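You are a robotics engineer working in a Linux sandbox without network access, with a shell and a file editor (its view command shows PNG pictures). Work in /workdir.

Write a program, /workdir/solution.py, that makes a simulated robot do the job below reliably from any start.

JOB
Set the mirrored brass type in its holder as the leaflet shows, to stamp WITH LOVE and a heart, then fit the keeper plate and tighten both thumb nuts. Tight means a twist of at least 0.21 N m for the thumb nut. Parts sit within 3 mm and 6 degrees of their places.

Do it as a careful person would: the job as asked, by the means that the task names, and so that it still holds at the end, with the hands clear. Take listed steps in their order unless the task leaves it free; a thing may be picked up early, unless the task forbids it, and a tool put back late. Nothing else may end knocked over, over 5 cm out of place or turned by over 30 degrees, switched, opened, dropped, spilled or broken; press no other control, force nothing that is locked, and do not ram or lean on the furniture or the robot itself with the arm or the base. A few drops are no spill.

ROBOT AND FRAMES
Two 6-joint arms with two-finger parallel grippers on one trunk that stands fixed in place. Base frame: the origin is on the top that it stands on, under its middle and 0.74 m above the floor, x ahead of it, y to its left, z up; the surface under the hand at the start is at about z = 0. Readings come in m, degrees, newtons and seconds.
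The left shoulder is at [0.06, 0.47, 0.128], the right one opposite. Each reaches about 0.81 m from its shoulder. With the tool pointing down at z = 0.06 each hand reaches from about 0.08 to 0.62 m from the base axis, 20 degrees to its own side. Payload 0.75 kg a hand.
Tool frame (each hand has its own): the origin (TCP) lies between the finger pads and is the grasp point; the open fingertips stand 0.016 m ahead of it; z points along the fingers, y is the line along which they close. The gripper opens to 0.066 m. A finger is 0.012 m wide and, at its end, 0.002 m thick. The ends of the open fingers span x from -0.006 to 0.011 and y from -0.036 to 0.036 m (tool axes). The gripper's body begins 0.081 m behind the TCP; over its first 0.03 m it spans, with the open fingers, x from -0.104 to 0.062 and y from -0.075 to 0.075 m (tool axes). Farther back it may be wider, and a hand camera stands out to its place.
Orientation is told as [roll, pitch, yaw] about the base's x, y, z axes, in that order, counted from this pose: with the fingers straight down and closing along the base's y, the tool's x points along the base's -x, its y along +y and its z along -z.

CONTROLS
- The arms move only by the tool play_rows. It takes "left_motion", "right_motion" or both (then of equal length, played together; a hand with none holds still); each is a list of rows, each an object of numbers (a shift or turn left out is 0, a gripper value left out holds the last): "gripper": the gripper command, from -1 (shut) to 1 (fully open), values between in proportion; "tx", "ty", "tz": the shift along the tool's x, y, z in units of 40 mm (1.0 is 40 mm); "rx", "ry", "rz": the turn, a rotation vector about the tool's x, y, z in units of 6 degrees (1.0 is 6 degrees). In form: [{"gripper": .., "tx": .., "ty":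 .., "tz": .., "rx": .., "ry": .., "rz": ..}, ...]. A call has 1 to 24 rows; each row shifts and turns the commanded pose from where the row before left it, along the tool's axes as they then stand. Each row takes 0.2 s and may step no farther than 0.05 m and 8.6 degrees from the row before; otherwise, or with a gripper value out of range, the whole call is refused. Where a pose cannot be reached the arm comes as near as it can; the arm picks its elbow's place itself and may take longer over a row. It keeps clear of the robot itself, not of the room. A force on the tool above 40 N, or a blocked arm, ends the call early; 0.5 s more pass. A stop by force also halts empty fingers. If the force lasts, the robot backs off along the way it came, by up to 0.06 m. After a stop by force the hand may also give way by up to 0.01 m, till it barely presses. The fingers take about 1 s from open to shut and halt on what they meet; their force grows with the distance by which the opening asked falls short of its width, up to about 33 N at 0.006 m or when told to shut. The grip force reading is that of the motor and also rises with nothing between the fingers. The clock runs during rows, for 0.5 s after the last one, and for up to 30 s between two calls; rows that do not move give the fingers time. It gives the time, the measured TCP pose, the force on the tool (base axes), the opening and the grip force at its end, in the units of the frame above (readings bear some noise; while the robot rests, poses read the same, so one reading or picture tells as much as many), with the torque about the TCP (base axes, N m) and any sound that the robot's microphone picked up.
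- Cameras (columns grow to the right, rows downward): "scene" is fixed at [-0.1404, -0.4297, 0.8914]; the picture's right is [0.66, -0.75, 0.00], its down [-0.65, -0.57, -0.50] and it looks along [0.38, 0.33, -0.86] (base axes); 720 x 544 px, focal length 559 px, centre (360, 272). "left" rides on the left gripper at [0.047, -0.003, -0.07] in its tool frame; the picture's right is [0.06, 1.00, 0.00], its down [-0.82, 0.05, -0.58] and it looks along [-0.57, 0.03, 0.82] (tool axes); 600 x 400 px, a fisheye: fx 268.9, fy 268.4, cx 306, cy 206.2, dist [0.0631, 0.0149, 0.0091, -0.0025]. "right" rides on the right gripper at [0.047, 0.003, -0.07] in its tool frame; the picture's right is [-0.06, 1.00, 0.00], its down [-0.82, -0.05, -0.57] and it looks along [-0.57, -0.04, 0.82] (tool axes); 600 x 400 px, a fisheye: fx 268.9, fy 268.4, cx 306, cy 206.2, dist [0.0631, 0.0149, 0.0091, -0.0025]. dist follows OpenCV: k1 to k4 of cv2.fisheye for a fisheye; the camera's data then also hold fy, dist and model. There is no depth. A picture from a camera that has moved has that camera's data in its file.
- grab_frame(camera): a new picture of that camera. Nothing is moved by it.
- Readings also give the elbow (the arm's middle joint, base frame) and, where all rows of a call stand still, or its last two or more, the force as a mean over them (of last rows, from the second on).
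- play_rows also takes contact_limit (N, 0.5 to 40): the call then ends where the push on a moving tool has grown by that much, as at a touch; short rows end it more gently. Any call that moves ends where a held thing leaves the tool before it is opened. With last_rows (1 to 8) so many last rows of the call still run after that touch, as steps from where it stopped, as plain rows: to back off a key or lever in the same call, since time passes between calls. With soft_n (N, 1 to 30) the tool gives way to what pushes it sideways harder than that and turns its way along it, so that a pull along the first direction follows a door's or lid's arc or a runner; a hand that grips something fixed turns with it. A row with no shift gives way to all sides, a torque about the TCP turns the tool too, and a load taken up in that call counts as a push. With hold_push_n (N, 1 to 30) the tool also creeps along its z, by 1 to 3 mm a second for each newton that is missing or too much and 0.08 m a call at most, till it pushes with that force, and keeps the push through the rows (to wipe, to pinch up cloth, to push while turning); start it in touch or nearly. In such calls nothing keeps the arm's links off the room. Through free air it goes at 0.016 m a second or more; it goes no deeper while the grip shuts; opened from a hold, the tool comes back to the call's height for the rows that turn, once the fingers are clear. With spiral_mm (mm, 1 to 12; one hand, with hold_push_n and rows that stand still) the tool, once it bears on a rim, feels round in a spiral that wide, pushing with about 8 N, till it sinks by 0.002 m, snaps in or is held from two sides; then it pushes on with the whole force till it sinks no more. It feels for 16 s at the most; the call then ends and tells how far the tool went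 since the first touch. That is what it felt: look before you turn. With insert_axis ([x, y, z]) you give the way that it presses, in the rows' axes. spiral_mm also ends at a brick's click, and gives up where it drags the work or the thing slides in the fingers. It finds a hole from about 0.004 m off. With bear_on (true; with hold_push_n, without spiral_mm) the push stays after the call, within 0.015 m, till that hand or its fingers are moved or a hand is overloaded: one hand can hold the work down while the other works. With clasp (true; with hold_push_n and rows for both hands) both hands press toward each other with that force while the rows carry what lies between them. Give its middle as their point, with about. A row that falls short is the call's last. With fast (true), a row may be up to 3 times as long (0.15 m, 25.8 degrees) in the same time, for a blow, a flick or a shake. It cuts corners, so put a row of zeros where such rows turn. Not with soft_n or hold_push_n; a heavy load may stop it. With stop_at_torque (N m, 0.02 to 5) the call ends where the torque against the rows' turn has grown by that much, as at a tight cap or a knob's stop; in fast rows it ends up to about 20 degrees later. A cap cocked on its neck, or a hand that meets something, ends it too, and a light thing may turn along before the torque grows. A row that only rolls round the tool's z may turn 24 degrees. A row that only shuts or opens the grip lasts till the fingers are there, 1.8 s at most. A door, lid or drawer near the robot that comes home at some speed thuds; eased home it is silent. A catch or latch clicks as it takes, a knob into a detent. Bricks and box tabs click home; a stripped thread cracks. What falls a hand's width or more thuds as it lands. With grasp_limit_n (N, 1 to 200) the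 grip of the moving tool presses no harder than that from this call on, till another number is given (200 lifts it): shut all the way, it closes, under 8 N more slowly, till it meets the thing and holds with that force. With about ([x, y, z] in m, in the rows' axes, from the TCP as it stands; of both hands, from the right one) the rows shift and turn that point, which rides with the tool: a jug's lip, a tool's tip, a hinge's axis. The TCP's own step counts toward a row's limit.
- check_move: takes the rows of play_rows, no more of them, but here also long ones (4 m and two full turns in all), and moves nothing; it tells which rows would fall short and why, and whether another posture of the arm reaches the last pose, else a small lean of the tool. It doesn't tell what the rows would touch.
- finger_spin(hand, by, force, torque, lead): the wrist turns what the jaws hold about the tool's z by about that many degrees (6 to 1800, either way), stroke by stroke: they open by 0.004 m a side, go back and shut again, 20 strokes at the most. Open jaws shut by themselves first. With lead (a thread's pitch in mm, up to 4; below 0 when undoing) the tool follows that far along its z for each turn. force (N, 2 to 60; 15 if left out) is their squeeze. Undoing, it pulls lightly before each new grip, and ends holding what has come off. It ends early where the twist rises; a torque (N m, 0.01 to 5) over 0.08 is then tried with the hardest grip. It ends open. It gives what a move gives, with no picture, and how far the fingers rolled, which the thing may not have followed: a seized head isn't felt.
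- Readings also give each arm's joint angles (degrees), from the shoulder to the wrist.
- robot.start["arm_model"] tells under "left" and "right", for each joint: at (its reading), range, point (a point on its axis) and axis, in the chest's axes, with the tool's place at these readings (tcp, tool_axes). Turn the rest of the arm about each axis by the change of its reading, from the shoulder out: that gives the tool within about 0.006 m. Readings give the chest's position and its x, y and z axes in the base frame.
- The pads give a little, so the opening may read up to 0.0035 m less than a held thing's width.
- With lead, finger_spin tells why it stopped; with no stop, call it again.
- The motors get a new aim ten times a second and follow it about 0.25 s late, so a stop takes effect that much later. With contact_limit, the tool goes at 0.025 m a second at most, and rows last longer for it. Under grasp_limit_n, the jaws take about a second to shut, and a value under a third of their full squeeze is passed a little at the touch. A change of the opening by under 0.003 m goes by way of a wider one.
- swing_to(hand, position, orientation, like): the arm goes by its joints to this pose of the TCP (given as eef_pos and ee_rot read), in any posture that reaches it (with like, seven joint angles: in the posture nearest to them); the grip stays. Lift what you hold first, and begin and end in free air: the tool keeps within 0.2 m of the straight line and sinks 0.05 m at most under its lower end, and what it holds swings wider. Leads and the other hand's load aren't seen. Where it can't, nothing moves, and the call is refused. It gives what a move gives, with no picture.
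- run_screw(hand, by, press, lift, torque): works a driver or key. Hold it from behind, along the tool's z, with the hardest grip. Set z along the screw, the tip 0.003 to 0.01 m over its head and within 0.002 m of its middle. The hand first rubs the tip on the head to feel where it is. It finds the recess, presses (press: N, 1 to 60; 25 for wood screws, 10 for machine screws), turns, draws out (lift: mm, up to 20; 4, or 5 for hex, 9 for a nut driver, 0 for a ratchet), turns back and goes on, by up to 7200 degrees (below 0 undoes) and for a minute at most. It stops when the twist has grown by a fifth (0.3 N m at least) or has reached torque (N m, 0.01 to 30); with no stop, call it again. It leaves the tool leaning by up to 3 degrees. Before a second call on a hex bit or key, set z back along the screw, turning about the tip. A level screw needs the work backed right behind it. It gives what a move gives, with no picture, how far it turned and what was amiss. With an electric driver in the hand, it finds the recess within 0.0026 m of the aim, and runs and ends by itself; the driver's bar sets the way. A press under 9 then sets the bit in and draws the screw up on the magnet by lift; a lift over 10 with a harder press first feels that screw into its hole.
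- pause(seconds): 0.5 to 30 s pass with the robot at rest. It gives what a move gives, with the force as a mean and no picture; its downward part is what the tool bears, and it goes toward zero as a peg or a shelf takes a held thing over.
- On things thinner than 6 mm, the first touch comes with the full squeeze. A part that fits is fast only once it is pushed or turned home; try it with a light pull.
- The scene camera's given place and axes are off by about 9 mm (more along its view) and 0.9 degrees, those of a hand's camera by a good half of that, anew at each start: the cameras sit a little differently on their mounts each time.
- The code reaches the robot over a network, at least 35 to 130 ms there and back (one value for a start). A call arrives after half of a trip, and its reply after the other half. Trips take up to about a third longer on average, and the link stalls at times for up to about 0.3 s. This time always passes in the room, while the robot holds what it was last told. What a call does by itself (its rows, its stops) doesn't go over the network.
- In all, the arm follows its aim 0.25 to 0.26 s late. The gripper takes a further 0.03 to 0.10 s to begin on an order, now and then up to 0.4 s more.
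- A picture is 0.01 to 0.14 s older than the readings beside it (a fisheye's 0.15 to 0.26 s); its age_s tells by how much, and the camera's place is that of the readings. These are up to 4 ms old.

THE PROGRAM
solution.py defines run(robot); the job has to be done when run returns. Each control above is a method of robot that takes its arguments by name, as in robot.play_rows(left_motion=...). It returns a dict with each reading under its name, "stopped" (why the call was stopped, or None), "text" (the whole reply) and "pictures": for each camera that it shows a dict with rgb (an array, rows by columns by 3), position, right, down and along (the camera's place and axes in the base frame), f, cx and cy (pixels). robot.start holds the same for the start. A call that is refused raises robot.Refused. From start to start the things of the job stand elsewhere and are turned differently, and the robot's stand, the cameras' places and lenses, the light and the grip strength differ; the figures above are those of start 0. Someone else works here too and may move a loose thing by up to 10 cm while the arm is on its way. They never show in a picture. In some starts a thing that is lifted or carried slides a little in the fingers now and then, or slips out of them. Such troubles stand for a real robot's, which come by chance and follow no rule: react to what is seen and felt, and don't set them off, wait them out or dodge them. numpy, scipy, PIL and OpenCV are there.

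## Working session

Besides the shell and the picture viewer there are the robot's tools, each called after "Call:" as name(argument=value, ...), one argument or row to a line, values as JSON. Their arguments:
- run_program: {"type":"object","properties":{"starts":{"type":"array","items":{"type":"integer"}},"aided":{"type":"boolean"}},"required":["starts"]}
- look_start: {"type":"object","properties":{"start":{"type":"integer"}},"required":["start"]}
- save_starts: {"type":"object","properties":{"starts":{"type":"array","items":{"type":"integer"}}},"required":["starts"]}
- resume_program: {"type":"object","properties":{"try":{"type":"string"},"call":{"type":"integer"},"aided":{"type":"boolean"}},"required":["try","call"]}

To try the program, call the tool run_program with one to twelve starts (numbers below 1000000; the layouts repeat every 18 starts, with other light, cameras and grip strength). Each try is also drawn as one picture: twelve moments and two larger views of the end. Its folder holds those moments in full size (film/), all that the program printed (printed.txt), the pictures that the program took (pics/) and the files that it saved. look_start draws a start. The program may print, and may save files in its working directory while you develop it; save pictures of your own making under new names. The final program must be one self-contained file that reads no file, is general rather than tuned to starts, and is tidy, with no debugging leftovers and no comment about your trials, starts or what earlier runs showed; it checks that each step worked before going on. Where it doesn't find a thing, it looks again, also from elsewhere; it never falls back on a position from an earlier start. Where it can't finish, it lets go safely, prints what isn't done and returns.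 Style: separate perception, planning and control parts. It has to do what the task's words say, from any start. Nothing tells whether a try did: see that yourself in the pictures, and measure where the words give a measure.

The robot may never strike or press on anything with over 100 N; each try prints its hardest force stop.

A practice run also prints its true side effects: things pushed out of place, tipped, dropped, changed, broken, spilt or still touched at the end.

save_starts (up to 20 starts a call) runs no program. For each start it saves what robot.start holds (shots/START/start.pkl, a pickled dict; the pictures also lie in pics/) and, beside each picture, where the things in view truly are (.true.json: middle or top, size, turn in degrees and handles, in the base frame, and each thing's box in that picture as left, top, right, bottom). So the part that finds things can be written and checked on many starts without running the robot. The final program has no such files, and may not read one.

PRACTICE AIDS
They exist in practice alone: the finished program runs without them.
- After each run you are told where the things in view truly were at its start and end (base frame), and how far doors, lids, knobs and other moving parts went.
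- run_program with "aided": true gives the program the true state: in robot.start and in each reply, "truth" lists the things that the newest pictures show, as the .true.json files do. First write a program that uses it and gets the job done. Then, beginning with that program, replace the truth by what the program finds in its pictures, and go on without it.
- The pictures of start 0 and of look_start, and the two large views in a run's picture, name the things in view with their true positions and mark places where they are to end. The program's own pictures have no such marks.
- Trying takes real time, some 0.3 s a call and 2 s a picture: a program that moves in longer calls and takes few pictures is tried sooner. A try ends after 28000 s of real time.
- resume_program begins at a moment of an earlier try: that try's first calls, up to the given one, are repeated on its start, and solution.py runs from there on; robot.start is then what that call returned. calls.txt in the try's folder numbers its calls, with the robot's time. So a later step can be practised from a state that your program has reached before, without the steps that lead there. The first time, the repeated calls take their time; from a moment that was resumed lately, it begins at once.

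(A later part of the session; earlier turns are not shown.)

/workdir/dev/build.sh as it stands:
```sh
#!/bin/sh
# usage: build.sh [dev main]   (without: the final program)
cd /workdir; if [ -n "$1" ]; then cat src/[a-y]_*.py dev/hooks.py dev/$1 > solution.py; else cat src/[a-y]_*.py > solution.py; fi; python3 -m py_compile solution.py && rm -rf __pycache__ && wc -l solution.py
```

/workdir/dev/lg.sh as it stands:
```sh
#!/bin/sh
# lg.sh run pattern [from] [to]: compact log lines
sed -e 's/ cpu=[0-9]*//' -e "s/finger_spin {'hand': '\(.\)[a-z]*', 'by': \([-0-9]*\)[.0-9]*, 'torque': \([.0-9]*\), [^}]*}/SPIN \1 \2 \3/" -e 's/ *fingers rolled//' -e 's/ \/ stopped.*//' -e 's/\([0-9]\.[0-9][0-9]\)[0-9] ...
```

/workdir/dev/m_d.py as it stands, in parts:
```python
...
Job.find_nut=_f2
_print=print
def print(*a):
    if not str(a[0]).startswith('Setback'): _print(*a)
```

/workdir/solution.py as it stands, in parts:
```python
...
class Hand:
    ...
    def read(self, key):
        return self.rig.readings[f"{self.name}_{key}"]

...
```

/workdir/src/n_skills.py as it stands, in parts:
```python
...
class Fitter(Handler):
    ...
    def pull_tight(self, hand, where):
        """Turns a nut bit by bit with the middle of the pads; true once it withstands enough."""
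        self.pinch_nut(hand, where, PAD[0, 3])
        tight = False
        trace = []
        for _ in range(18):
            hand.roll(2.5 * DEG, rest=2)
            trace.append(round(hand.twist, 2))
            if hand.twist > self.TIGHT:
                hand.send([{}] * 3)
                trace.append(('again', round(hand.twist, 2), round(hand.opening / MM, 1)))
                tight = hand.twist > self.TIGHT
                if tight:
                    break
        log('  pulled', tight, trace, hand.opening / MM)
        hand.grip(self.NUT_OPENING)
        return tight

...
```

Call:
run_program(
  starts=[0,1,4,9,12,14],
  aided=true,
)

```text
start 0: the program crashed; ended at 96 s after 49 calls; force stops 0; side effects: none; picture: runs/022_start0/film.png
truly, at the start (base frame, m): steel type holder middle [0.237, -0.061, 0.027], turned -104.0 degrees; letter w type block middle [0.203, 0.108, 0.025], turned 180.0 degrees; letter i type block middle [0.437, -0.322, 0.025], turned -43.0 degrees; letter t type block middle [0.157, -0.349, 0.017], turned 71.0 degrees; letter h type block middle [0.152, -0.262, 0.017], turned -146.0 degrees; blank type block middle [0.34, 0.264, 0.021], turned 135.0 degrees; letter l type block middle [0.428, -0.071, 0.025], turned -99.0 degrees; letter o type block middle [0.387, 0.039, 0.025], turned 15.0 degrees; letter v type block middle [0.416, -0.291, 0.025], turned -92.0 degrees; letter e type block middle [0.236, -0.262, 0.025], turned -105.0 degrees; heart type block middle [0.19, 0.315, 0.017], turned 110.0 degrees; black keeper plate middle [0.34, -0.04, 0.023], turned -90.0 degrees; thumb nut middle [0.4, 0.244, 0.015], turned 180.0 degrees; thumb nut middle [0.398, -0.253, 0.015], turned -21.0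 degrees; letter s type block middle [0.35, 0.16, 0.025], turned -90.0 degrees; letter n type block middle [0.295, 0.16, 0.025], turned -90.0 degrees
truly, at the end (base frame, m): steel type holder middle [0.237, -0.061, 0.027], turned -104.0 degrees; letter w type block middle [0.203, 0.108, 0.025], turned 180.0 degrees; letter i type block middle [0.437, -0.322, 0.025], turned -43.0 degrees; letter t type block middle [0.157, -0.349, 0.017], turned 71.0 degrees; letter h type block middle [0.152, -0.262, 0.017], turned -146.0 degrees; blank type block middle [0.34, 0.264, 0.021], turned 135.0 degrees; letter l type block middle [0.428, -0.071, 0.025], turned -99.0 degrees; letter o type block middle [0.387, 0.039, 0.025], turned 15.0 degrees; letter v type block middle [0.416, -0.291, 0.025], turned -92.0 degrees; letter e type block middle [0.236, -0.262, 0.025], turned -105.0 degrees; heart type block middle [0.19, 0.315, 0.017], turned 110.0 degrees; black keeper plate middle [0.34, -0.04, 0.023], turned -90.0 degrees; thumb nut middle [0.4, 0.244, 0.015], turned 180.0 degrees; thumb nut middle [0.398, -0.253, 0.015], turned -21.0 degrees; type board middle [0.32, -0.04, 0.01], turned -90.0 degrees; letter s type block middle [0.35, 0.16, 0.025], turned -90.0 degrees
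Traceback (most recent call last):
  File "solution.py", line 2402, in run
    job.work(); log('FIRST END',job.undone())
    ~~~~~~~~^^
  File "solution.py", line 2204, in work
    self.step()
    ~~~~~~~~~^^
  File "solution.py", line 2223, in step
    self.fetch("keeper", world.keeper, turned(shift(0, 0, RAIL_TOP), (0, 180)), self.fit_keeper)
    ~~~~~~~~~~^^^^^^^^^^^^^^^^^^^^^^^^^^^^^^^^^^^^^^^^^^^^^^^^^^^^^^^^^^^^^^^^^^^^^^^^^^^^^^^^^^
  File "solution.py", line 2255, in fetch
    log('approach', name, thing.name, thing.sure, bool(move), step_between(old, thing.pose)/([MM]*3+[DEG]*3))
    ~~~^^^^^^^^^^^^^^^^^^^^^^^^^^^^^^^^^^^^^^^^^^^^^^^^^^^^^^^^^^^^^^^^^^^^^^^^^^^^^^^^^^^^^^^^^^^^^^^^^^^^^^
  File "solution.py", line 2328, in log
    print(f"[{_N[0]} t={_RIG[0].readings['t']:.0f} cpu={time.process_time():.0f}]" if _RIG else '',*a,file=_LOG,flush=True)
    ~~~~~^^^^^^^^^^^^^^^^^^^^^^^^^^^^^^^^^^^^^^^^^^^^^^^^^^^^^^^^^^^^^^^^^^^^^^^^^^^^^^^^^^^^^^^^^^^^^^^^^^^^^^^^^^^^^^^^^^
TypeError: print() got an unexpected keyword argument 'file'

During handling of the above exception, another exception occurred:

Traceback (most recent call last):
  File "solution.py", line 2409, in run
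    except Exception: log(traceback.format_exc()); print('EXC')
                      ~~~^^^^^^^^^^^^^^^^^^^^^^^^
  File "solution.py", line 2328, in log
    print(f"[{_N[0]} t={_RIG[0].readings['t']:.0f} cpu={time.process_time():.0f}]" if _RIG else '',*a,file=_LOG,flush=True)
    ~~~~~^^^^^^^^^^^^^^^^^^^^^^^^^^^^^^^^^^^^^^^^^^^^^^^^^^^^^^^^^^^^^^^^^^^^^^^^^^^^^^^^^^^^^^^^^^^^^^^^^^^^^^^^^^^^^^^^^^
TypeError: print() got an unexpected keyword argument 'file'

start 1: the program crashed; ended at 93 s after 49 calls; force stops 0; side effects: none; picture: runs/022_start1/film.png
truly, at the start (base frame, m): steel type holder middle [0.152, -0.018, 0.024], turned 72.0 degrees; letter w type block middle [0.166, 0.195, 0.017], turned 163.0 degrees; letter i type block middle [0.294, -0.067, 0.025], turned 29.0 degrees; letter t type block middle [0.245, -0.347, 0.017], turned 135.0 degrees; letter h type block middle [0.292, -0.001, 0.025], turned 149.0 degrees; blank type block middle [0.405, 0.094, 0.021], turned -153.0 degrees; letter l type block middle [0.32, -0.236, 0.025], turned -4.0 degrees; letter o type block middle [0.239, 0.368, 0.017], turned 124.0 degrees; letter v type block middle [0.173, -0.344, 0.017], turned -11.0 degrees; letter e type block middle [0.255, 0.003, 0.025], turned -83.0 degrees; heart type block middle [0.267, 0.314, 0.025], turned 78.0 degrees; black keeper plate middle [0.34, 0.01, 0.023], turned -90.0 degrees; thumb nut middle [0.45, 0.015, 0.009], turned 94.0 degrees; thumb nut middle [0.255, 0.098, 0.015], turned 25.0 degrees; type board middle [0.32, 0.01, 0.01], turned -90.0 degrees; letter n type block middle [0.295, 0.21, 0.025], turned -90.0 degrees
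truly, at the end (base frame, m): steel type holder middle [0.152, -0.018, 0.024], turned 72.0 degrees; letter w type block middle [0.166, 0.195, 0.017], turned 163.0 degrees; letter i type block middle [0.294, -0.067, 0.025], turned 29.0 degrees; letter t type block middle [0.245, -0.347, 0.017], turned 135.0 degrees; letter h type block middle [0.292, -0.001, 0.025], turned 149.0 degrees; blank type block middle [0.405, 0.094, 0.021], turned -153.0 degrees; letter l type block middle [0.32, -0.236, 0.025], turned -4.0 degrees; letter o type block middle [0.239, 0.368, 0.017], turned 124.0 degrees; letter v type block middle [0.173, -0.344, 0.017], turned -11.0 degrees; letter e type block middle [0.255, 0.003, 0.025], turned -83.0 degrees; heart type block middle [0.267, 0.314, 0.025], turned 78.0 degrees; black keeper plate middle [0.34, 0.01, 0.023], turned -90.0 degrees; thumb nut middle [0.45, 0.015, 0.009], turned 94.0 degrees; thumb nut middle [0.255, 0.098, 0.015], turned 25.0 degrees; type board middle [0.32, 0.01, 0.01], turned -90.0 degrees; letter s type block middle [0.35, 0.21, 0.025], turned -90.0 degrees
Traceback (most recent call last):
  File "solution.py", line 2402, in run
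    job.work(); log('FIRST END',job.undone())
    ~~~~~~~~^^
  File "solution.py", line 2204, in work
    self.step()
    ~~~~~~~~~^^
  File "solution.py", line 2223, in step
    self.fetch("keeper", world.keeper, turned(shift(0, 0, RAIL_TOP), (0, 180)), self.fit_keeper)
    ~~~~~~~~~~^^^^^^^^^^^^^^^^^^^^^^^^^^^^^^^^^^^^^^^^^^^^^^^^^^^^^^^^^^^^^^^^^^^^^^^^^^^^^^^^^^
  File "solution.py", line 2255, in fetch
    log('approach', name, thing.name, thing.sure, bool(move), step_between(old, thing.pose)/([MM]*3+[DEG]*3))
    ~~~^^^^^^^^^^^^^^^^^^^^^^^^^^^^^^^^^^^^^^^^^^^^^^^^^^^^^^^^^^^^^^^^^^^^^^^^^^^^^^^^^^^^^^^^^^^^^^^^^^^^^^
  File "solution.py", line 2328, in log
    print(f"[{_N[0]} t={_RIG[0].readings['t']:.0f} cpu={time.process_time():.0f}]" if _RIG else '',*a,file=_LOG,flush=True)
    ~~~~~^^^^^^^^^^^^^^^^^^^^^^^^^^^^^^^^^^^^^^^^^^^^^^^^^^^^^^^^^^^^^^^^^^^^^^^^^^^^^^^^^^^^^^^^^^^^^^^^^^^^^^^^^^^^^^^^^^
TypeError: print() got an unexpected keyword argument 'file'

During handling of the above exception, another exception occurred:

Traceback (most recent call last):
  File "solution.py", line 2409, in run
    except Exception: log(traceback.format_exc()); print('EXC')
                      ~~~^^^^^^^^^^^^^^^^^^^^^^^^
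  File "solution.py", line 2328, in log
    print(f"[{_N[0]} t={_RIG[0].readings['t']:.0f} cpu={time.process_time():.0f}]" if _RIG else '',*a,file=_LOG,flush=True)
    ~~~~~^^^^^^^^^^^^^^^^^^^^^^^^^^^^^^^^^^^^^^^^^^^^^^^^^^^^^^^^^^^^^^^^^^^^^^^^^^^^^^^^^^^^^^^^^^^^^^^^^^^^^^^^^^^^^^^^^^
TypeError: print() got an unexpected keyword argument 'file'

start 4: the program crashed; ended at 98 s after 49 calls; force stops 0; side effects: none; picture: runs/022_start4/film.png
truly, at the start (base frame, m): steel type holder middle [0.145, -0.019, 0.026], turned 82.0 degrees; letter w type block middle [0.23, 0.092, 0.025], turned -115.0 degrees; letter i type block middle [0.118, -0.31, 0.007], turned -166.0 degrees; letter t type block middle [0.312, -0.151, 0.025], turned -36.0 degrees; letter h type block middle [0.363, -0.24, 0.025], turned 142.0 degrees; blank type block middle [0.337, -0.017, 0.021], turned 137.0 degrees; letter l type block middle [0.241, -0.14, 0.025], turned 69.0 degrees; letter o type block middle [0.065, 0.324, 0.017], turned 6.0 degrees; letter v type block middle [0.244, -0.097, 0.025], turned -8.0 degrees; letter e type block middle [0.384, -0.289, 0.025], turned -39.0 degrees; heart type block middle [0.089, 0.247, 0.017], turned -98.0 degrees; black keeper plate middle [0.29, 0.01, 0.023], turned -90.0 degrees; thumb nut middle [0.058, 0.122, 0.007], turned -6.0 degrees; thumb nut middle [0.2, 0.156, 0.015], turned -145.0 degrees; type leaflet middle [0.528, -0.016, 0.133], turned -87.0 degrees; type board middle [0.27, 0.01, 0.01], turned -90.0 degrees
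truly, at the end (base frame, m): steel type holder middle [0.145, -0.019, 0.026], turned 82.0 degrees; letter w type block middle [0.23, 0.092, 0.025], turned -115.0 degrees; letter i type block middle [0.118, -0.31, 0.007], turned -166.0 degrees; letter t type block middle [0.312, -0.151, 0.025], turned -36.0 degrees; letter h type block middle [0.363, -0.24, 0.025], turned 142.0 degrees; blank type block middle [0.337, -0.017, 0.021], turned 137.0 degrees; letter l type block middle [0.241, -0.14, 0.025], turned 69.0 degrees; letter o type block middle [0.065, 0.324, 0.017], turned 6.0 degrees; letter v type block middle [0.244, -0.097, 0.025], turned -8.0 degrees; letter e type block middle [0.384, -0.289, 0.025], turned -39.0 degrees; heart type block middle [0.089, 0.247, 0.017], turned -98.0 degrees; black keeper plate middle [0.29, 0.01, 0.023], turned -90.0 degrees; thumb nut middle [0.058, 0.122, 0.007], turned -6.0 degrees; thumb nut middle [0.2, 0.156, 0.015], turned -145.0 degrees; type board middle [0.27, 0.01, 0.01], turned -90.0 degrees; letter s type block middle [0.3, 0.21, 0.025], turned -90.0 degrees
Traceback (most recent call last):
  File "solution.py", line 2402, in run
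    job.work(); log('FIRST END',job.undone())
    ~~~~~~~~^^
  File "solution.py", line 2204, in work
    self.step()
    ~~~~~~~~~^^
  File "solution.py", line 2223, in step
    self.fetch("keeper", world.keeper, turned(shift(0, 0, RAIL_TOP), (0, 180)), self.fit_keeper)
    ~~~~~~~~~~^^^^^^^^^^^^^^^^^^^^^^^^^^^^^^^^^^^^^^^^^^^^^^^^^^^^^^^^^^^^^^^^^^^^^^^^^^^^^^^^^^
  File "solution.py", line 2255, in fetch
    log('approach', name, thing.name, thing.sure, bool(move), step_between(old, thing.pose)/([MM]*3+[DEG]*3))
    ~~~^^^^^^^^^^^^^^^^^^^^^^^^^^^^^^^^^^^^^^^^^^^^^^^^^^^^^^^^^^^^^^^^^^^^^^^^^^^^^^^^^^^^^^^^^^^^^^^^^^^^^^
  File "solution.py", line 2328, in log
    print(f"[{_N[0]} t={_RIG[0].readings['t']:.0f} cpu={time.process_time():.0f}]" if _RIG else '',*a,file=_LOG,flush=True)
    ~~~~~^^^^^^^^^^^^^^^^^^^^^^^^^^^^^^^^^^^^^^^^^^^^^^^^^^^^^^^^^^^^^^^^^^^^^^^^^^^^^^^^^^^^^^^^^^^^^^^^^^^^^^^^^^^^^^^^^^
TypeError: print() got an unexpected keyword argument 'file'

During handling of the above exception, another exception occurred:

Traceback (most recent call last):
  File "solution.py", line 2409, in run
    except Exception: log(traceback.format_exc()); print('EXC')
                      ~~~^^^^^^^^^^^^^^^^^^^^^^^^
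  File "solution.py", line 2328, in log
    print(f"[{_N[0]} t={_RIG[0].readings['t']:.0f} cpu={time.process_time():.0f}]" if _RIG else '',*a,file=_LOG,flush=True)
    ~~~~~^^^^^^^^^^^^^^^^^^^^^^^^^^^^^^^^^^^^^^^^^^^^^^^^^^^^^^^^^^^^^^^^^^^^^^^^^^^^^^^^^^^^^^^^^^^^^^^^^^^^^^^^^^^^^^^^^^
TypeError: print() got an unexpected keyword argument 'file'

start 9: the program crashed; ended at 95 s after 49 calls; force stops 0; side effects: none; picture: runs/022_start9/film.png
truly, at the start (base frame, m): steel type holder middle [0.202, 0.06, 0.027], turned -90.0 degrees; letter w type block middle [0.384, 0.115, 0.025], turned -97.0 degrees; letter i type block middle [0.388, 0.068, 0.025], turned -83.0 degrees; letter t type block middle [0.232, -0.189, 0.025], turned 159.0 degrees; letter h type block middle [0.424, 0.045, 0.009], turned 105.0 degrees; blank type block middle [0.335, 0.049, 0.021], turned -86.0 degrees; letter l type block middle [0.117, -0.196, 0.009], turned 89.0 degrees; letter o type block middle [0.209, 0.419, 0.017], turned 63.0 degrees; letter v type block middle [0.207, -0.288, 0.017], turned -77.0 degrees; letter e type block middle [0.116, 0.054, 0.017], turned 89.0 degrees; heart type block middle [0.367, 0.399, 0.017], turned 68.0 degrees; black keeper plate middle [0.29, 0.06, 0.023], turned -90.0 degrees; thumb nut middle [0.075, 0.247, 0.007], turned 102.0 degrees; thumb nut middle [0.356, -0.025, 0.015], turned 113.0 degrees; letter s type block middle [0.3, 0.26, 0.025], turned -90.0 degrees; letter n type block middle [0.245, 0.26, 0.025], turned -90.0 degrees
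truly, at the end (base frame, m): steel type holder middle [0.202, 0.06, 0.027], turned -90.0 degrees; letter w type block middle [0.384, 0.115, 0.025], turned -97.0 degrees; letter i type block middle [0.388, 0.068, 0.025], turned -83.0 degrees; letter t type block middle [0.232, -0.189, 0.025], turned 159.0 degrees; letter h type block middle [0.424, 0.045, 0.009], turned 105.0 degrees; blank type block middle [0.335, 0.049, 0.021], turned -86.0 degrees; letter l type block middle [0.117, -0.196, 0.009], turned 89.0 degrees; letter o type block middle [0.209, 0.419, 0.017], turned 63.0 degrees; letter v type block middle [0.207, -0.288, 0.017], turned -77.0 degrees; letter e type block middle [0.116, 0.054, 0.017], turned 89.0 degrees; heart type block middle [0.367, 0.399, 0.017], turned 68.0 degrees; black keeper plate middle [0.29, 0.06, 0.023], turned -90.0 degrees; thumb nut middle [0.075, 0.247, 0.007], turned 102.0 degrees; thumb nut middle [0.356, -0.025, 0.015], turned 113.0 degrees; type board middle [0.27, 0.06, 0.01], turned -90.0 degrees; letter n type block middle [0.245, 0.26, 0.025], turned -90.0 degrees
Traceback (most recent call last):
  File "solution.py", line 2402, in run
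    job.work(); log('FIRST END',job.undone())
    ~~~~~~~~^^
  File "solution.py", line 2204, in work
    self.step()
    ~~~~~~~~~^^
  File "solution.py", line 2223, in step
    self.fetch("keeper", world.keeper, turned(shift(0, 0, RAIL_TOP), (0, 180)), self.fit_keeper)
    ~~~~~~~~~~^^^^^^^^^^^^^^^^^^^^^^^^^^^^^^^^^^^^^^^^^^^^^^^^^^^^^^^^^^^^^^^^^^^^^^^^^^^^^^^^^^
  File "solution.py", line 2255, in fetch
    log('approach', name, thing.name, thing.sure, bool(move), step_between(old, thing.pose)/([MM]*3+[DEG]*3))
    ~~~^^^^^^^^^^^^^^^^^^^^^^^^^^^^^^^^^^^^^^^^^^^^^^^^^^^^^^^^^^^^^^^^^^^^^^^^^^^^^^^^^^^^^^^^^^^^^^^^^^^^^^
  File "solution.py", line 2328, in log
    print(f"[{_N[0]} t={_RIG[0].readings['t']:.0f} cpu={time.process_time():.0f}]" if _RIG else '',*a,file=_LOG,flush=True)
    ~~~~~^^^^^^^^^^^^^^^^^^^^^^^^^^^^^^^^^^^^^^^^^^^^^^^^^^^^^^^^^^^^^^^^^^^^^^^^^^^^^^^^^^^^^^^^^^^^^^^^^^^^^^^^^^^^^^^^^^
TypeError: print() got an unexpected keyword argument 'file'

During handling of the above exception, another exception occurred:

Traceback (most recent call last):
  File "solution.py", line 2409, in run
    except Exception: log(traceback.format_exc()); print('EXC')
                      ~~~^^^^^^^^^^^^^^^^^^^^^^^^
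  File "solution.py", line 2328, in log
    print(f"[{_N[0]} t={_RIG[0].readings['t']:.0f} cpu={time.process_time():.0f}]" if _RIG else '',*a,file=_LOG,flush=True)
    ~~~~~^^^^^^^^^^^^^^^^^^^^^^^^^^^^^^^^^^^^^^^^^^^^^^^^^^^^^^^^^^^^^^^^^^^^^^^^^^^^^^^^^^^^^^^^^^^^^^^^^^^^^^^^^^^^^^^^^^
TypeError: print() got an unexpected keyword argument 'file'

start 12: the program crashed; ended at 96 s after 49 calls; force stops 0; side effects: none; picture: runs/022_start12/film.png
truly, at the start (base frame, m): steel type holder middle [0.252, -0.04, 0.027], turned -90.0 degrees; letter w type block middle [0.381, 0.246, 0.025], turned 77.0 degrees; letter i type block middle [0.423, -0.271, 0.025], turned 161.0 degrees; letter t type block middle [0.401, 0.02, 0.025], turned -108.0 degrees; letter h type block middle [0.282, -0.381, 0.017], turned 71.0 degrees; blank type block middle [0.345, 0.316, 0.013], turned 92.0 degrees; letter l type block middle [0.172, -0.224, 0.007], turned -46.0 degrees; letter o type block middle [0.435, -0.036, 0.025], turned 117.0 degrees; letter v type block middle [0.154, -0.085, 0.017], turned -176.0 degrees; letter e type block middle [0.413, -0.12, 0.025], turned -34.0 degrees; heart type block middle [0.465, 0.115, 0.017], turned -162.0 degrees; black keeper plate middle [0.34, -0.04, 0.023], turned -90.0 degrees; thumb nut middle [0.118, 0.261, 0.007], turned 111.0 degrees; thumb nut middle [0.293, -0.214, 0.015], turned -87.0 degrees; letter s type block middle [0.35, 0.16, 0.025], turned -90.0 degrees; letter n type block middle [0.295, 0.16, 0.025], turned -90.0 degrees
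truly, at the end (base frame, m): steel type holder middle [0.252, -0.04, 0.027], turned -90.0 degrees; letter w type block middle [0.381, 0.246, 0.025], turned 77.0 degrees; letter i type block middle [0.423, -0.271, 0.025], turned 161.0 degrees; letter t type block middle [0.401, 0.02, 0.025], turned -108.0 degrees; letter h type block middle [0.282, -0.381, 0.017], turned 71.0 degrees; blank type block middle [0.345, 0.316, 0.013], turned 92.0 degrees; letter l type block middle [0.172, -0.224, 0.007], turned -46.0 degrees; letter o type block middle [0.435, -0.036, 0.025], turned 117.0 degrees; letter v type block middle [0.154, -0.085, 0.017], turned -176.0 degrees; letter e type block middle [0.413, -0.12, 0.025], turned -34.0 degrees; heart type block middle [0.465, 0.115, 0.017], turned -162.0 degrees; black keeper plate middle [0.34, -0.04, 0.023], turned -90.0 degrees; thumb nut middle [0.118, 0.261, 0.007], turned 111.0 degrees; thumb nut middle [0.293, -0.214, 0.015], turned -87.0 degrees; type board middle [0.32, -0.04, 0.01], turned -90.0 degrees; letter s type block middle [0.35, 0.16, 0.025], turned -90.0 degrees
Traceback (most recent call last):
  File "solution.py", line 2402, in run
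    job.work(); log('FIRST END',job.undone())
    ~~~~~~~~^^
  File "solution.py", line 2204, in work
    self.step()
    ~~~~~~~~~^^
  File "solution.py", line 2223, in step
    self.fetch("keeper", world.keeper, turned(shift(0, 0, RAIL_TOP), (0, 180)), self.fit_keeper)
    ~~~~~~~~~~^^^^^^^^^^^^^^^^^^^^^^^^^^^^^^^^^^^^^^^^^^^^^^^^^^^^^^^^^^^^^^^^^^^^^^^^^^^^^^^^^^
  File "solution.py", line 2255, in fetch
    log('approach', name, thing.name, thing.sure, bool(move), step_between(old, thing.pose)/([MM]*3+[DEG]*3))
    ~~~^^^^^^^^^^^^^^^^^^^^^^^^^^^^^^^^^^^^^^^^^^^^^^^^^^^^^^^^^^^^^^^^^^^^^^^^^^^^^^^^^^^^^^^^^^^^^^^^^^^^^^
  File "solution.py", line 2328, in log
    print(f"[{_N[0]} t={_RIG[0].readings['t']:.0f} cpu={time.process_time():.0f}]" if _RIG else '',*a,file=_LOG,flush=True)
    ~~~~~^^^^^^^^^^^^^^^^^^^^^^^^^^^^^^^^^^^^^^^^^^^^^^^^^^^^^^^^^^^^^^^^^^^^^^^^^^^^^^^^^^^^^^^^^^^^^^^^^^^^^^^^^^^^^^^^^^
TypeError: print() got an unexpected keyword argument 'file'

During handling of the above exception, another exception occurred:

Traceback (most recent call last):
  File "solution.py", line 2409, in run
    except Exception: log(traceback.format_exc()); print('EXC')
                      ~~~^^^^^^^^^^^^^^^^^^^^^^^^
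  File "solution.py", line 2328, in log
    print(f"[{_N[0]} t={_RIG[0].readings['t']:.0f} cpu={time.process_time():.0f}]" if _RIG else '',*a,file=_LOG,flush=True)
    ~~~~~^^^^^^^^^^^^^^^^^^^^^^^^^^^^^^^^^^^^^^^^^^^^^^^^^^^^^^^^^^^^^^^^^^^^^^^^^^^^^^^^^^^^^^^^^^^^^^^^^^^^^^^^^^^^^^^^^^
TypeError: print() got an unexpected keyword argument 'file'

start 14: the program crashed; ended at 95 s after 49 calls; force stops 0; side effects: none; picture: runs/022_start14/film.png
truly, at the start (base frame, m): steel type holder middle [0.191, -0.04, 0.026], turned -51.0 degrees; letter w type block middle [0.308, 0.171, 0.025], turned 107.0 degrees; letter i type block middle [0.386, -0.032, 0.025], turned 41.0 degrees; letter t type block middle [0.171, -0.256, 0.017], turned -79.0 degrees; letter h type block middle [0.325, -0.174, 0.025], turned -108.0 degrees; blank type block middle [0.435, 0.284, 0.021], turned 38.0 degrees; letter l type block middle [0.435, -0.189, 0.025], turned -46.0 degrees; letter o type block middle [0.233, 0.121, 0.025], turned 28.0 degrees; letter v type block middle [0.153, -0.292, 0.017], turned 108.0 degrees; letter e type block middle [0.185, -0.347, 0.017], turned 27.0 degrees; heart type block middle [0.277, 0.311, 0.025], turned -28.0 degrees; black keeper plate middle [0.34, 0.01, 0.023], turned -90.0 degrees; thumb nut middle [0.445, -0.021, 0.012], turned 25.0 degrees; thumb nut middle [0.263, -0.335, 0.007], turned 141.0 degrees; letter s type block middle [0.35, 0.21, 0.025], turned -90.0 degrees; letter a type block middle [0.24, 0.24, 0.025], turned -90.0 degrees
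truly, at the end (base frame, m): steel type holder middle [0.191, -0.04, 0.026], turned -51.0 degrees; letter w type block middle [0.308, 0.171, 0.025], turned 107.0 degrees; letter i type block middle [0.386, -0.032, 0.025], turned 41.0 degrees; letter t type block middle [0.171, -0.256, 0.017], turned -79.0 degrees; letter h type block middle [0.325, -0.174, 0.025], turned -108.0 degrees; blank type block middle [0.435, 0.284, 0.021], turned 38.0 degrees; letter l type block middle [0.435, -0.189, 0.025], turned -46.0 degrees; letter o type block middle [0.233, 0.121, 0.025], turned 28.0 degrees; letter v type block middle [0.153, -0.292, 0.017], turned 108.0 degrees; letter e type block middle [0.185, -0.347, 0.017], turned 27.0 degrees; black keeper plate middle [0.34, 0.01, 0.023], turned -90.0 degrees; thumb nut middle [0.445, -0.021, 0.012], turned 25.0 degrees; thumb nut middle [0.263, -0.335, 0.007], turned 141.0 degrees; type board middle [0.32, 0.01, 0.01], turned -90.0 degrees; letter s type block middle [0.35, 0.21, 0.025], turned -90.0 degrees; letter n type block middle [0.295, 0.21, 0.025], turned -90.0 degrees
Traceback (most recent call last):
  File "solution.py", line 2402, in run
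    job.work(); log('FIRST END',job.undone())
    ~~~~~~~~^^
  File "solution.py", line 2204, in work
    self.step()
    ~~~~~~~~~^^
  File "solution.py", line 2223, in step
    self.fetch("keeper", world.keeper, turned(shift(0, 0, RAIL_TOP), (0, 180)), self.fit_keeper)
    ~~~~~~~~~~^^^^^^^^^^^^^^^^^^^^^^^^^^^^^^^^^^^^^^^^^^^^^^^^^^^^^^^^^^^^^^^^^^^^^^^^^^^^^^^^^^
  File "solution.py", line 2255, in fetch
    log('approach', name, thing.name, thing.sure, bool(move), step_between(old, thing.pose)/([MM]*3+[DEG]*3))
    ~~~^^^^^^^^^^^^^^^^^^^^^^^^^^^^^^^^^^^^^^^^^^^^^^^^^^^^^^^^^^^^^^^^^^^^^^^^^^^^^^^^^^^^^^^^^^^^^^^^^^^^^^
  File "solution.py", line 2328, in log
    print(f"[{_N[0]} t={_RIG[0].readings['t']:.0f} cpu={time.process_time():.0f}]" if _RIG else '',*a,file=_LOG,flush=True)
    ~~~~~^^^^^^^^^^^^^^^^^^^^^^^^^^^^^^^^^^^^^^^^^^^^^^^^^^^^^^^^^^^^^^^^^^^^^^^^^^^^^^^^^^^^^^^^^^^^^^^^^^^^^^^^^^^^^^^^^^
TypeError: print() got an unexpected keyword argument 'file'

During handling of the above exception, another exception occurred:

Traceback (most recent call last):
  File "solution.py", line 2409, in run
    except Exception: log(traceback.format_exc()); print('EXC')
                      ~~~^^^^^^^^^^^^^^^^^^^^^^^^
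  File "solution.py", line 2328, in log
    print(f"[{_N[0]} t={_RIG[0].readings['t']:.0f} cpu={time.process_time():.0f}]" if _RIG else '',*a,file=_LOG,flush=True)
    ~~~~~^^^^^^^^^^^^^^^^^^^^^^^^^^^^^^^^^^^^^^^^^^^^^^^^^^^^^^^^^^^^^^^^^^^^^^^^^^^^^^^^^^^^^^^^^^^^^^^^^^^^^^^^^^^^^^^^^^
TypeError: print() got an unexpected keyword argument 'file'
```

```bash
cd /workdir; python3 - <<'E'
s=open('dev/m_d.py').read(); i=s.index('_print=print'); open('dev/m_d.py','w').write(s[:i])
open('dev/hooks.py','a').write('''_print=print
def print(*a,**k):
    if k or not str(a[0]).startswith('Setback'): _print(*a,**k)
''')
E
dev/build.sh m_d.py; mkdir -p /tmp/t && cd /tmp/t && python3 -c "
import runpy; d=runpy.run_path('/workdir/solution.py'); d['log']('x',1); d['print']('Setback: a'); d['print']('END',[])"; cat /tmp/t/log.txt
```

```text
2418 solution.py
END []
 x 1
```

Call:
run_program(
  starts=[0,1,4,14],
  aided=true,
)

```text
start 0: the program ran to its end; ended at 685 s after 445 calls; force stops 0; side effects: none; picture: runs/023_start0/film.png
truly, at the start (base frame, m): steel type holder middle [0.237, -0.061, 0.027], turned -104.0 degrees; letter w type block middle [0.203, 0.108, 0.025], turned 180.0 degrees; letter i type block middle [0.437, -0.322, 0.025], turned -43.0 degrees; letter t type block middle [0.157, -0.349, 0.017], turned 71.0 degrees; letter h type block middle [0.152, -0.262, 0.017], turned -146.0 degrees; blank type block middle [0.34, 0.264, 0.021], turned 135.0 degrees; letter l type block middle [0.428, -0.071, 0.025], turned -99.0 degrees; letter o type block middle [0.387, 0.039, 0.025], turned 15.0 degrees; letter v type block middle [0.416, -0.291, 0.025], turned -92.0 degrees; letter e type block middle [0.236, -0.262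, 0.025], turned -105.0 degrees; heart type block middle [0.19, 0.315, 0.017], turned 110.0 degrees; black keeper plate middle [0.34, -0.04, 0.023], turned -90.0 degrees; thumb nut middle [0.4, 0.244, 0.015], turned 180.0 degrees; thumb nut middle [0.398, -0.253, 0.015], turned -21.0 degrees; letter s type block middle [0.35, 0.16, 0.025], turned -90.0 degrees; letter n type block middle [0.295, 0.16, 0.025], turned -90.0 degrees
truly, at the end (base frame, m): steel type holder middle [0.238, -0.061, 0.027], turned -105.0 degrees; letter w type block middle [0.203, 0.108, 0.025], turned 180.0 degrees; letter i type block middle [0.437, -0.322, 0.025], turned -43.0 degrees; letter t type block middle [0.157, -0.349, 0.017], turned 71.0 degrees; letter h type block middle [0.152, -0.262, 0.017], turned -146.0 degrees; blank type block middle [0.34, 0.264, 0.021], turned 135.0 degrees; letter l type block middle [0.428, -0.071, 0.025], turned -99.0 degrees; letter o type block middle [0.387, 0.039, 0.025], turned 15.0 degrees; letter v type block middle [0.416, -0.291, 0.025], turned -92.0 degrees; letter e type block middle [0.236, -0.262, 0.025], turned -105.0 degrees; heart type block middle [0.19, 0.315, 0.017], turned 110.0 degrees; black keeper plate middle [0.239, -0.062, 0.032], turned -105.0 degrees; thumb nut middle [0.267, 0.048, 0.041], turned 120.0 degrees; thumb nut middle [0.209, -0.169, 0.041], turned -46.0 degrees; letter a type block middle [0.24, 0.19, 0.025], turned -90.0 degrees; letter n type block middle [0.295, 0.16, 0.025], turned -90.0 degrees
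END []

start 1: the program ran to its end; ended at 961 s after 676 calls; force stops 0; side effects: none; picture: runs/023_start1/film.png
truly, at the start (base frame, m): steel type holder middle [0.152, -0.018, 0.024], turned 72.0 degrees; letter w type block middle [0.166, 0.195, 0.017], turned 163.0 degrees; letter i type block middle [0.294, -0.067, 0.025], turned 29.0 degrees; letter t type block middle [0.245, -0.347, 0.017], turned 135.0 degrees; letter h type block middle [0.292, -0.001, 0.025], turned 149.0 degrees; blank type block middle [0.405, 0.094, 0.021], turned -153.0 degrees; letter l type block middle [0.32, -0.236, 0.025], turned -4.0 degrees; letter o type block middle [0.239, 0.368, 0.017], turned 124.0 degrees; letter v type block middle [0.173, -0.344, 0.017], turned -11.0 degrees; letter e type block middle [0.255, 0.003, 0.025], turned -83.0 degrees; heart type block middle [0.267, 0.314, 0.025], turned 78.0 degrees; black keeper plate middle [0.34, 0.01, 0.023], turned -90.0 degrees; thumb nut middle [0.45, 0.015, 0.009], turned 94.0 degrees; thumb nut middle [0.255, 0.098, 0.015], turned 25.0 degrees; type board middle [0.32, 0.01, 0.01], turned -90.0 degrees; letter n type block middle [0.295, 0.21, 0.025], turned -90.0 degrees
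truly, at the end (base frame, m): steel type holder middle [0.155, -0.016, 0.024], turned 68.0 degrees; letter w type block middle [0.166, 0.195, 0.017], turned 163.0 degrees; letter i type block middle [0.295, -0.067, 0.025], turned 29.0 degrees; letter t type block middle [0.245, -0.347, 0.017], turned 135.0 degrees; letter h type block middle [0.293, -0.001, 0.025], turned 149.0 degrees; blank type block middle [0.406, 0.094, 0.021], turned -153.0 degrees; letter l type block middle [0.321, -0.236, 0.025], turned -4.0 degrees; letter o type block middle [0.239, 0.368, 0.017], turned 124.0 degrees; letter v type block middle [0.173, -0.344, 0.017], turned -11.0 degrees; letter e type block middle [0.256, 0.003, 0.025], turned -83.0 degrees; heart type block middle [0.268, 0.314, 0.025], turned 78.0 degrees; black keeper plate middle [0.153, -0.014, 0.029], turned -112.0 degrees; thumb nut middle [0.195, 0.088, 0.041], turned 52.0 degrees; thumb nut middle [0.195, 0.088, 0.054], turned -14.0 degrees; letter a type block middle [0.241, 0.24, 0.025], turned -90.0 degrees; letter n type block middle [0.296, 0.21, 0.025], turned -90.0 degrees
END ['tighten a nut', 'tighten a nut']

start 4: the program ran to its end; ended at 845 s after 528 calls; force stops 0; side effects: none; picture: runs/023_start4/film.png
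truly, at the start (base frame, m): steel type holder middle [0.145, -0.019, 0.026], turned 82.0 degrees; letter w type block middle [0.23, 0.092, 0.025], turned -115.0 degrees; letter i type block middle [0.118, -0.31, 0.007], turned -166.0 degrees; letter t type block middle [0.312, -0.151, 0.025], turned -36.0 degrees; letter h type block middle [0.363, -0.24, 0.025], turned 142.0 degrees; blank type block middle [0.337, -0.017, 0.021], turned 137.0 degrees; letter l type block middle [0.241, -0.14, 0.025], turned 69.0 degrees; letter o type block middle [0.065, 0.324, 0.017], turned 6.0 degrees; letter v type block middle [0.244, -0.097, 0.025], turned -8.0 degrees; letter e type block middle [0.384, -0.289, 0.025], turned -39.0 degrees; heart type block middle [0.089, 0.247, 0.017], turned -98.0 degrees; black keeper plate middle [0.29, 0.01, 0.023], turned -90.0 degrees; thumb nut middle [0.058, 0.122, 0.007], turned -6.0 degrees; thumb nut middle [0.2, 0.156, 0.015], turned -145.0 degrees; type leaflet middle [0.528, -0.016, 0.133], turned -87.0 degrees; type board middle [0.27, 0.01, 0.01], turned -90.0 degrees
truly, at the end (base frame, m): steel type holder middle [0.133, -0.019, 0.025], turned 85.0 degrees; letter w type block middle [0.231, 0.091, 0.025], turned -115.0 degrees; letter i type block middle [0.118, -0.31, 0.007], turned -166.0 degrees; letter t type block middle [0.313, -0.152, 0.025], turned -36.0 degrees; letter h type block middle [0.364, -0.241, 0.025], turned 142.0 degrees; blank type block middle [0.338, -0.018, 0.021], turned 137.0 degrees; letter l type block middle [0.242, -0.141, 0.025], turned 69.0 degrees; letter o type block middle [0.065, 0.324, 0.017], turned 6.0 degrees; letter v type block middle [0.245, -0.098, 0.025], turned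 -8.0 degrees; letter e type block middle [0.385, -0.29, 0.025], turned -39.0 degrees; heart type block middle [0.089, 0.247, 0.017], turned -98.0 degrees; black keeper plate middle [0.133, -0.018, 0.03], turned -95.0 degrees; thumb nut middle [0.124, -0.133, 0.045], turned 26.0 degrees; thumb nut middle [0.142, 0.093, 0.04], turned 147.0 degrees; letter a type block middle [0.19, 0.239, 0.025], turned -90.0 degrees; letter n type block middle [0.245, 0.209, 0.025], turned -90.0 degrees
EXC

start 14: the program ran to its end; ended at 725 s after 357 calls; force stops 0; side effects: none; picture: runs/023_start14/film.png
truly, at the start (base frame, m): steel type holder middle [0.191, -0.04, 0.026], turned -51.0 degrees; letter w type block middle [0.308, 0.171, 0.025], turned 107.0 degrees; letter i type block middle [0.386, -0.032, 0.025], turned 41.0 degrees; letter t type block middle [0.171, -0.256, 0.017], turned -79.0 degrees; letter h type block middle [0.325, -0.174, 0.025], turned -108.0 degrees; blank type block middle [0.435, 0.284, 0.021], turned 38.0 degrees; letter l type block middle [0.435, -0.189, 0.025], turned -46.0 degrees; letter o type block middle [0.233, 0.121, 0.025], turned 28.0 degrees; letter v type block middle [0.153, -0.292, 0.017], turned 108.0 degrees; letter e type block middle [0.185, -0.347, 0.017], turned 27.0 degrees; heart type block middle [0.277, 0.311, 0.025], turned -28.0 degrees; black keeper plate middle [0.34, 0.01, 0.023], turned -90.0 degrees; thumb nut middle [0.445, -0.021, 0.012], turned 25.0 degrees; thumb nut middle [0.263, -0.335, 0.007], turned 141.0 degrees; letter s type block middle [0.35, 0.21, 0.025], turned -90.0 degrees; letter a type block middle [0.24, 0.24, 0.025], turned -90.0 degrees
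truly, at the end (base frame, m): steel type holder middle [0.191, -0.04, 0.026], turned -51.0 degrees; letter w type block middle [0.308, 0.171, 0.025], turned 107.0 degrees; letter i type block middle [0.386, -0.032, 0.025], turned 41.0 degrees; letter t type block middle [0.171, -0.256, 0.017], turned -79.0 degrees; letter h type block middle [0.325, -0.174, 0.025], turned -108.0 degrees; letter l type block middle [0.435, -0.189, 0.025], turned -46.0 degrees; letter o type block middle [0.233, 0.121, 0.025], turned 28.0 degrees; letter v type block middle [0.153, -0.292, 0.017], turned 108.0 degrees; letter e type block middle [0.185, -0.347, 0.017], turned 27.0 degrees; black keeper plate middle [0.191, -0.04, 0.032], turned -51.0 degrees; thumb nut middle [0.445, -0.021, 0.012], turned 25.0 degrees; thumb nut middle [0.263, -0.335, 0.007], turned 141.0 degrees; letter a type block middle [0.24, 0.24, 0.025], turned -90.0 degrees; letter n type block middle [0.295, 0.21, 0.025], turned -90.0 degrees; letter s type block middle [0.35, 0.21, 0.025], turned -90.0 degrees; type board middle [0.32, 0.01, 0.01], turned -90.0 degrees
END ['tighten a nut', 'tighten a nut']
```

```bash
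cd /workdir; for s in 0 4; do echo "== $s"; W=230 dev/lg.sh 023_start$s 'strokes|True|pulled|before|after|SETBACK|nut 0|nut 1|RETEST|Error' | grep -v approach | sed -e 's/^\[\([0-9]*\) t=[0-9]*\]/\1/' -e "s/'again', //g" -e 's/, /,/g' -e 's/0\.\([0-9]\)/.\1/g'; done
```

```text
== 0
56 held True [ 1.7 .02 1.03 -.22 .07 -.36]
72 SETBACK the nut is not between the fingers
89 held True [ .4 .01 -.58 -1.09 .83 -.07]
94 strokes left -119.99 105.0
96 nut .73 [-.22 -.67 7.72]
150 stroke True 164 -.29 25.1 1.7
153 before H[239,-62,27]-104 K[240,-64,32]-105 N[267,46,41]134
170 pulled True [.28,.37,(.22,24.9),.37,(.28,24.9),.43,(.26,25.3),.45,(.27,25.4),.42,(.28,25.3),.42,(.26,25.4),.42,(.34,25.
172 after H[239,-61,27]-104 K[240,-63,32]-104 N[266,47,41]125
175 nut .75 [-.28 -.33 1.99]
188 strokes right -119.99 105.0
190 nut .71 [ .6 -.7 6.91]
246 stroke True 148 -.2 24.9 .9
249 before H[239,-57,27]-104 K[240,-59,32]-105 N[267,52,41]124 N[211,-165,41]-29
262 pulled True [.23,.27,.33,(.26,25.1),.38,(.28,25.1),.48,(.32,25.2),.48,(.38,25.2)] 25.2
264 after H[239,-59,27]-104 K[240,-61,32]-105 N[267,50,41]124 N[211,-167,41]-40
267 nut .44 [.53 1.54 2.67]
267 SETBACK the nut jams above the keeper
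267 strokes right -119.99 105.0
269 SETBACK the holder is not where it was
317 strokes right -119.99 105.0
319 nut .71 [ .98 -1. -.13]
322 stroke True 2 -.35 26.5 -.1
325 before H[239,-59,27]-104 K[240,-61,32]-105 N[267,49,41]124 N[211,-167,41]-40
343 pulled True [.25,.19,.19,.13,.12,.08,-.01,-.03,.07,.21,.31,.44,(.28,25.1),.5,(.35,25.3)] 25.3
345 after H[239,-60,27]-104 K[240,-61,32]-105 N[267,49,41]124 N[211,-168,41]-41
348 nut .75 [ .86 -1.09 .31]
351 nut .75 [-.04 -.39 .33]
351 RETEST
353 before H[239,-60,27]-104 K[240,-61,32]-105 N[267,49,41]124 N[211,-168,41]-41
377 pulled True [.41,(.3,26.4),.34,(.26,26.3),.35,(.28,26.7),.33,(.29,27.0),.32,.24,.21,.19,.15,.11,.08,.03,-.05,.0,.15,.5,(.37,25.
379 after H[239,-60,27]-105 K[240,-61,32]-105 N[267,49,41]122 N[210,-168,41]-42
383 nut .75 [ 1. -.46 .38]
383 RETEST
385 before H[239,-60,27]-105 K[240,-61,32]-105 N[267,49,41]122 N[210,-168,41]-42
392 pulled True [.43,(.32,25.6),.47,(.4,26.1)] 26.1
394 after H[239,-60,27]-105 K[240,-61,32]-105 N[267,49,41]122 N[210,-168,41]-43
399 nut .9 [ .91 -.2 -1.07]
399 RETEST
401 before H[239,-60,27]-105 K[240,-61,32]-105 N[267,49,41]122 N[210,-168,41]-43
408 pulled True [.44,(.31,25.1),.48,(.37,25.6)] 25.6
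410 after H[239,-60,27]-105 K[240,-62,32]-105 N[268,48,41]120 N[210,-168,41]-43
414 nut .73 [ 1.02 -.36 -.07]
414 RETEST
416 before H[239,-60,27]-105 K[240,-62,32]-105 N[268,48,41]120 N[210,-168,41]-43
441 pulled True [.42,(.32,26.3),.38,(.27,26.5),.38,(.33,26.2),.31,.33,(.25,27.0),.29,.24,.22,.19,-.04,-.01,.03,.08,.12,.23,.33,(.3,
443 after H[238,-61,27]-105 K[239,-62,32]-105 N[267,48,41]120 N[209,-169,41]-46
== 4
55 held True [ 1.52 .1 1.11 .62 .12 -.05]
71 held True [ .71 .19 -.28 .85 3.01 0. ]
75 strokes left -119.99 105.0
77 nut .67 [ .47 -.72 7.06]
132 stroke True 160 -.24 25.0 1.0
135 before H[142,-22,26]82 K[142,-21,31]-98 N[157,88,43]165
148 pulled True [.22,.27,.31,.35,(.16,25.2),.4,(.26,25.2),.4,(.31,25.2),.54,(.35,25.3)] 25.3
150 after H[141,-19,26]82 K[141,-17,31]-98 N[155,92,43]150
153 SETBACK the holder is not where it was
201 strokes left -119.99 105.0
203 nut .75 [-2.05 -1.13 -.77]
206 stroke True 3 -.25 25.1 -.8
209 before H[141,-19,26]82 K[141,-17,31]-98 N[155,92,43]147
228 SETBACK the left arm was stopped: stopped in row 3 (left hand): the held thing left the tool; the commanded pose is now the measured one
228 strokes left -119.99 105.0
231 SETBACK the holder is not where it was
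279 strokes left -119.99 105.0
282 nut .65 [-1.92 -1.32 -1.08]
286 stroke True 3 -.13 25.2 -1.1
289 before H[133,-19,25]85 K[133,-18,30]-95 N[142,93,41]147
295 pulled True [.37,(.29,25.2),.45,(.36,25.3)] 25.3
297 after H[133,-19,25]85 K[133,-18,30]-95 N[142,93,41]147
300 nut .67 [-2.08 -1.01 -.96]
308 held True [ .59 .04 -1.15 .84 -.71 .12]
321 held True [ .91 .11 .42 1.43 -.17 .11]
327 strokes right -119.99 105.0
329 nut .1 [ .23 -.45 .46]
329 SETBACK the nut is not on its stud
528 nut .23 [-.42 -.57 -.62]
 job.find_nut(hand,nut,over_nut(hand.eye,world.seated(nut),nut.wrist)); log('RETEST')
```

```bash
cd /workdir; for s in 1 14; do echo "== $s"; W=200 dev/lg.sh 023_start$s 'strokes|True [0-9]|pulled|before|after|SETBACK|nut [01]|RETEST|Error|world|pick|stock|survey|put' | sed -e 's/^\[\([0-9]*\) t=[0-9]*\]/\1/' -e "s/'again', //g" -e 's/, /,/g' -e 's/0\.\([0-9]\)/.\1/g' | head -44; done
```

```text
== 1
53 pick keeper left ease .73 open 52 lean 0 err [-.85 -.14 .78 .01 .16 .11]
69 pick nut left ease 1.00 open 43 lean 15 err [-.65 .57 -.14 -.23 -.1 .21]
75 put nut [225. 165. 8.] [ .98 -.47 .56 -.17 -.31 .04]
81 pick nut left ease 1.00 open 43 lean 0 err [-.83 -.38 -.89 .16 -.28 .26]
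89 strokes left -119.99 105.0
91 nut .69 [-.24 -.99 7.2 ]
149 stroke True 171 -.19 24.9 1.1
152 before H[153,-15,24]71 K[152,-13,29]-109 N[189,91,41]75
174 pulled False [.25,.25,.28,.31,.34,(.25,25.5),.31,.33,.28,.25,.23,.22,.09,.04,.08,.12,.1,.13,.09] 23.5
176 after H[153,-15,24]71 K[152,-13,29]-109 N[188,91,41]64
180 stroke True 11 -.16 25.2 1.1
183 before H[153,-15,24]71 K[152,-13,29]-109 N[189,91,41]64
209 pulled False [.38,(.24,25.4),.37,(.22,25.5),.35,(.21,25.7),.4,(.28,26.1),.32,.36,(.25,26.7),.31,.28,.28,.13,
211 after H[154,-15,24]70 K[153,-13,29]-110 N[191,91,41]58
215 stroke True 4 -.27 24.1 1.1
218 before H[154,-16,24]70 K[153,-14,29]-110 N[192,89,41]58
242 pulled False [.33,(.26,25.2),.34,(.26,25.2),.31,.31,.3,.23,.25,-.01,.33,.13,.17,.13,.22,.2,.18,.22,.02,.4,(.27,23.9)]
244 after H[154,-16,24]69 K[153,-14,29]-111 N[193,89,41]55
248 stroke True 4 -.17 25.2 1.1
251 before H[154,-16,24]69 K[153,-14,29]-111 N[193,89,41]55
272 pulled True [.24,.24,.27,.3,.26,.27,.26,.1,.13,.16,.15,.15,.19,.21,.24,.41,(.3,22.7),.5,(.39,22.6)] 22.59
274 after H[155,-15,24]69 K[154,-14,29]-111 N[195,89,41]52
277 SETBACK the holder is not where it was
325 SETBACK the holder is not to be seen
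325 strokes left -119.99 105.0
327 SETBACK the holder is not where it was
375 survey [('blank',[404,94,21],0),('H',[290,0,23],0),('O',[239,368,15],0),('S',[350,210,23],0),('V',[168,-342,15],0),('E',[253,4,23],0),('I',[292,-66,23],0)
375 stock [('H',[290,0,23],0),('E',[253,4,23],0),('I',[292,-66,23],0),('nut',[254,99,14],0)]
375 strokes left -119.99 105.0
377 nut .15 [-.07 -.4 .75]
377 SETBACK the nut is not on its stud
385 stock [('H',[290,-1,23],0),('E',[253,3,23],0),('W',[166,197,15],0),('nut',[254,99,14],0)]
389 pick nut left ease 1.00 open 43 lean 0 err [-.33 -.04 -2.74 .1 -.11 .23]
407 SETBACK the nut does not go onto the stud
412 put nut [253.88 99.13 8. ] [ .6 -.36 -.91 -.04 -.11 .08]
418 pick nut left ease 1.00 open 43 lean 0 err [-.45 -.79 -1.83 .22 -.15 .16]
437 SETBACK the nut does not go onto the stud
442 put nut [253.69 99.41 8. ] [ .97 -.06 -.49 .03 -.13 -.36]
448 pick nut left ease 1.00 open 43 lean 0 err [ .49 -.61 -.91 .29 .01 -.17]
452 SETBACK the holder is not where it was
456 put nut [254.19 99.65 8. ] [-0. -1.65 .72 -.4 -.02 -.09]
506 SETBACK the holder is not to be seen
510 pick nut left ease 1.00 open 43 lean 0 err [ .5 -.43 -1.42 .06 .09 -.11]
526 strokes left -119.99 105.0
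== 14
51 pick keeper left ease 1.00 open 58 lean 0 err [ .96 .53 -.99 .32 .08 .02]
67 SETBACK the nut is not where it was
77 stock [('I',[390,-29,23],0),('nut',[449,-18,12],43)]
77 SETBACK the nut cannot be taken
88 stock [('I',[389,-29,23],0),('nut',[449,-18,11],43)]
88 SETBACK the nut cannot be taken
98 stock [('I',[390,-30,23],0),('nut',[449,-18,12],42)]
98 SETBACK the nut cannot be taken
109 stock [('I',[390,-29,23],0),('nut',[449,-18,11],41)]
112 SETBACK the nut cannot be taken
122 stock [('I',[390,-30,23],0),('nut',[449,-17,11],43)]
122 SETBACK the nut cannot be taken
132 stock [('I',[390,-29,23],0),('nut',[449,-18,11],41)]
135 SETBACK the nut cannot be taken
145 stock [('I',[390,-30,23],0),('nut',[449,-18,12],42)]
148 SETBACK the nut cannot be taken
158 stock [('I',[390,-29,23],0),('nut',[449,-18,12],42)]
158 SETBACK the nut cannot be taken
168 stock [('I',[390,-29,23],0),('nut',[449,-18,11],44)]
168 SETBACK the nut cannot be taken
179 stock [('I',[390,-29,24],0),('nut',[449,-17,11],42)]
179 SETBACK the nut cannot be taken
190 stock [('I',[389,-30,24],0),('nut',[449,-18,11],43)]
190 SETBACK the nut cannot be taken
200 stock [('I',[390,-29,24],0),('nut',[449,-18,12],42)]
200 SETBACK the nut cannot be taken
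211 stock [('I',[390,-30,24],0),('nut',[449,-18,11],42)]
215 SETBACK the nut cannot be taken
224 stock [('I',[390,-30,23],0),('nut',[449,-18,11],42)]
227 SETBACK the nut cannot be taken
237 stock [('I',[390,-29,23],0),('nut',[449,-18,12],42)]
241 SETBACK the nut cannot be taken
251 stock [('I',[390,-29,23],0),('nut',[449,-18,11],42)]
251 SETBACK the nut cannot be taken
262 stock [('I',[390,-29,23],0),('nut',[449,-18,11],42)]
262 SETBACK the nut cannot be taken
272 stock [('I',[390,-30,23],0),('nut',[449,-17,11],42)]
272 SETBACK the nut cannot be taken
282 stock [('I',[390,-29,23],0),('nut',[449,-18,11],42)]
285 SETBACK the nut cannot be taken
294 stock [('I',[390,-29,23],0),('nut',[449,-18,12],42)]
294 SETBACK the nut cannot be taken
305 stock [('I',[390,-30,23],0),('nut',[449,-18,11],41)]
308 SETBACK the nut cannot be taken
```

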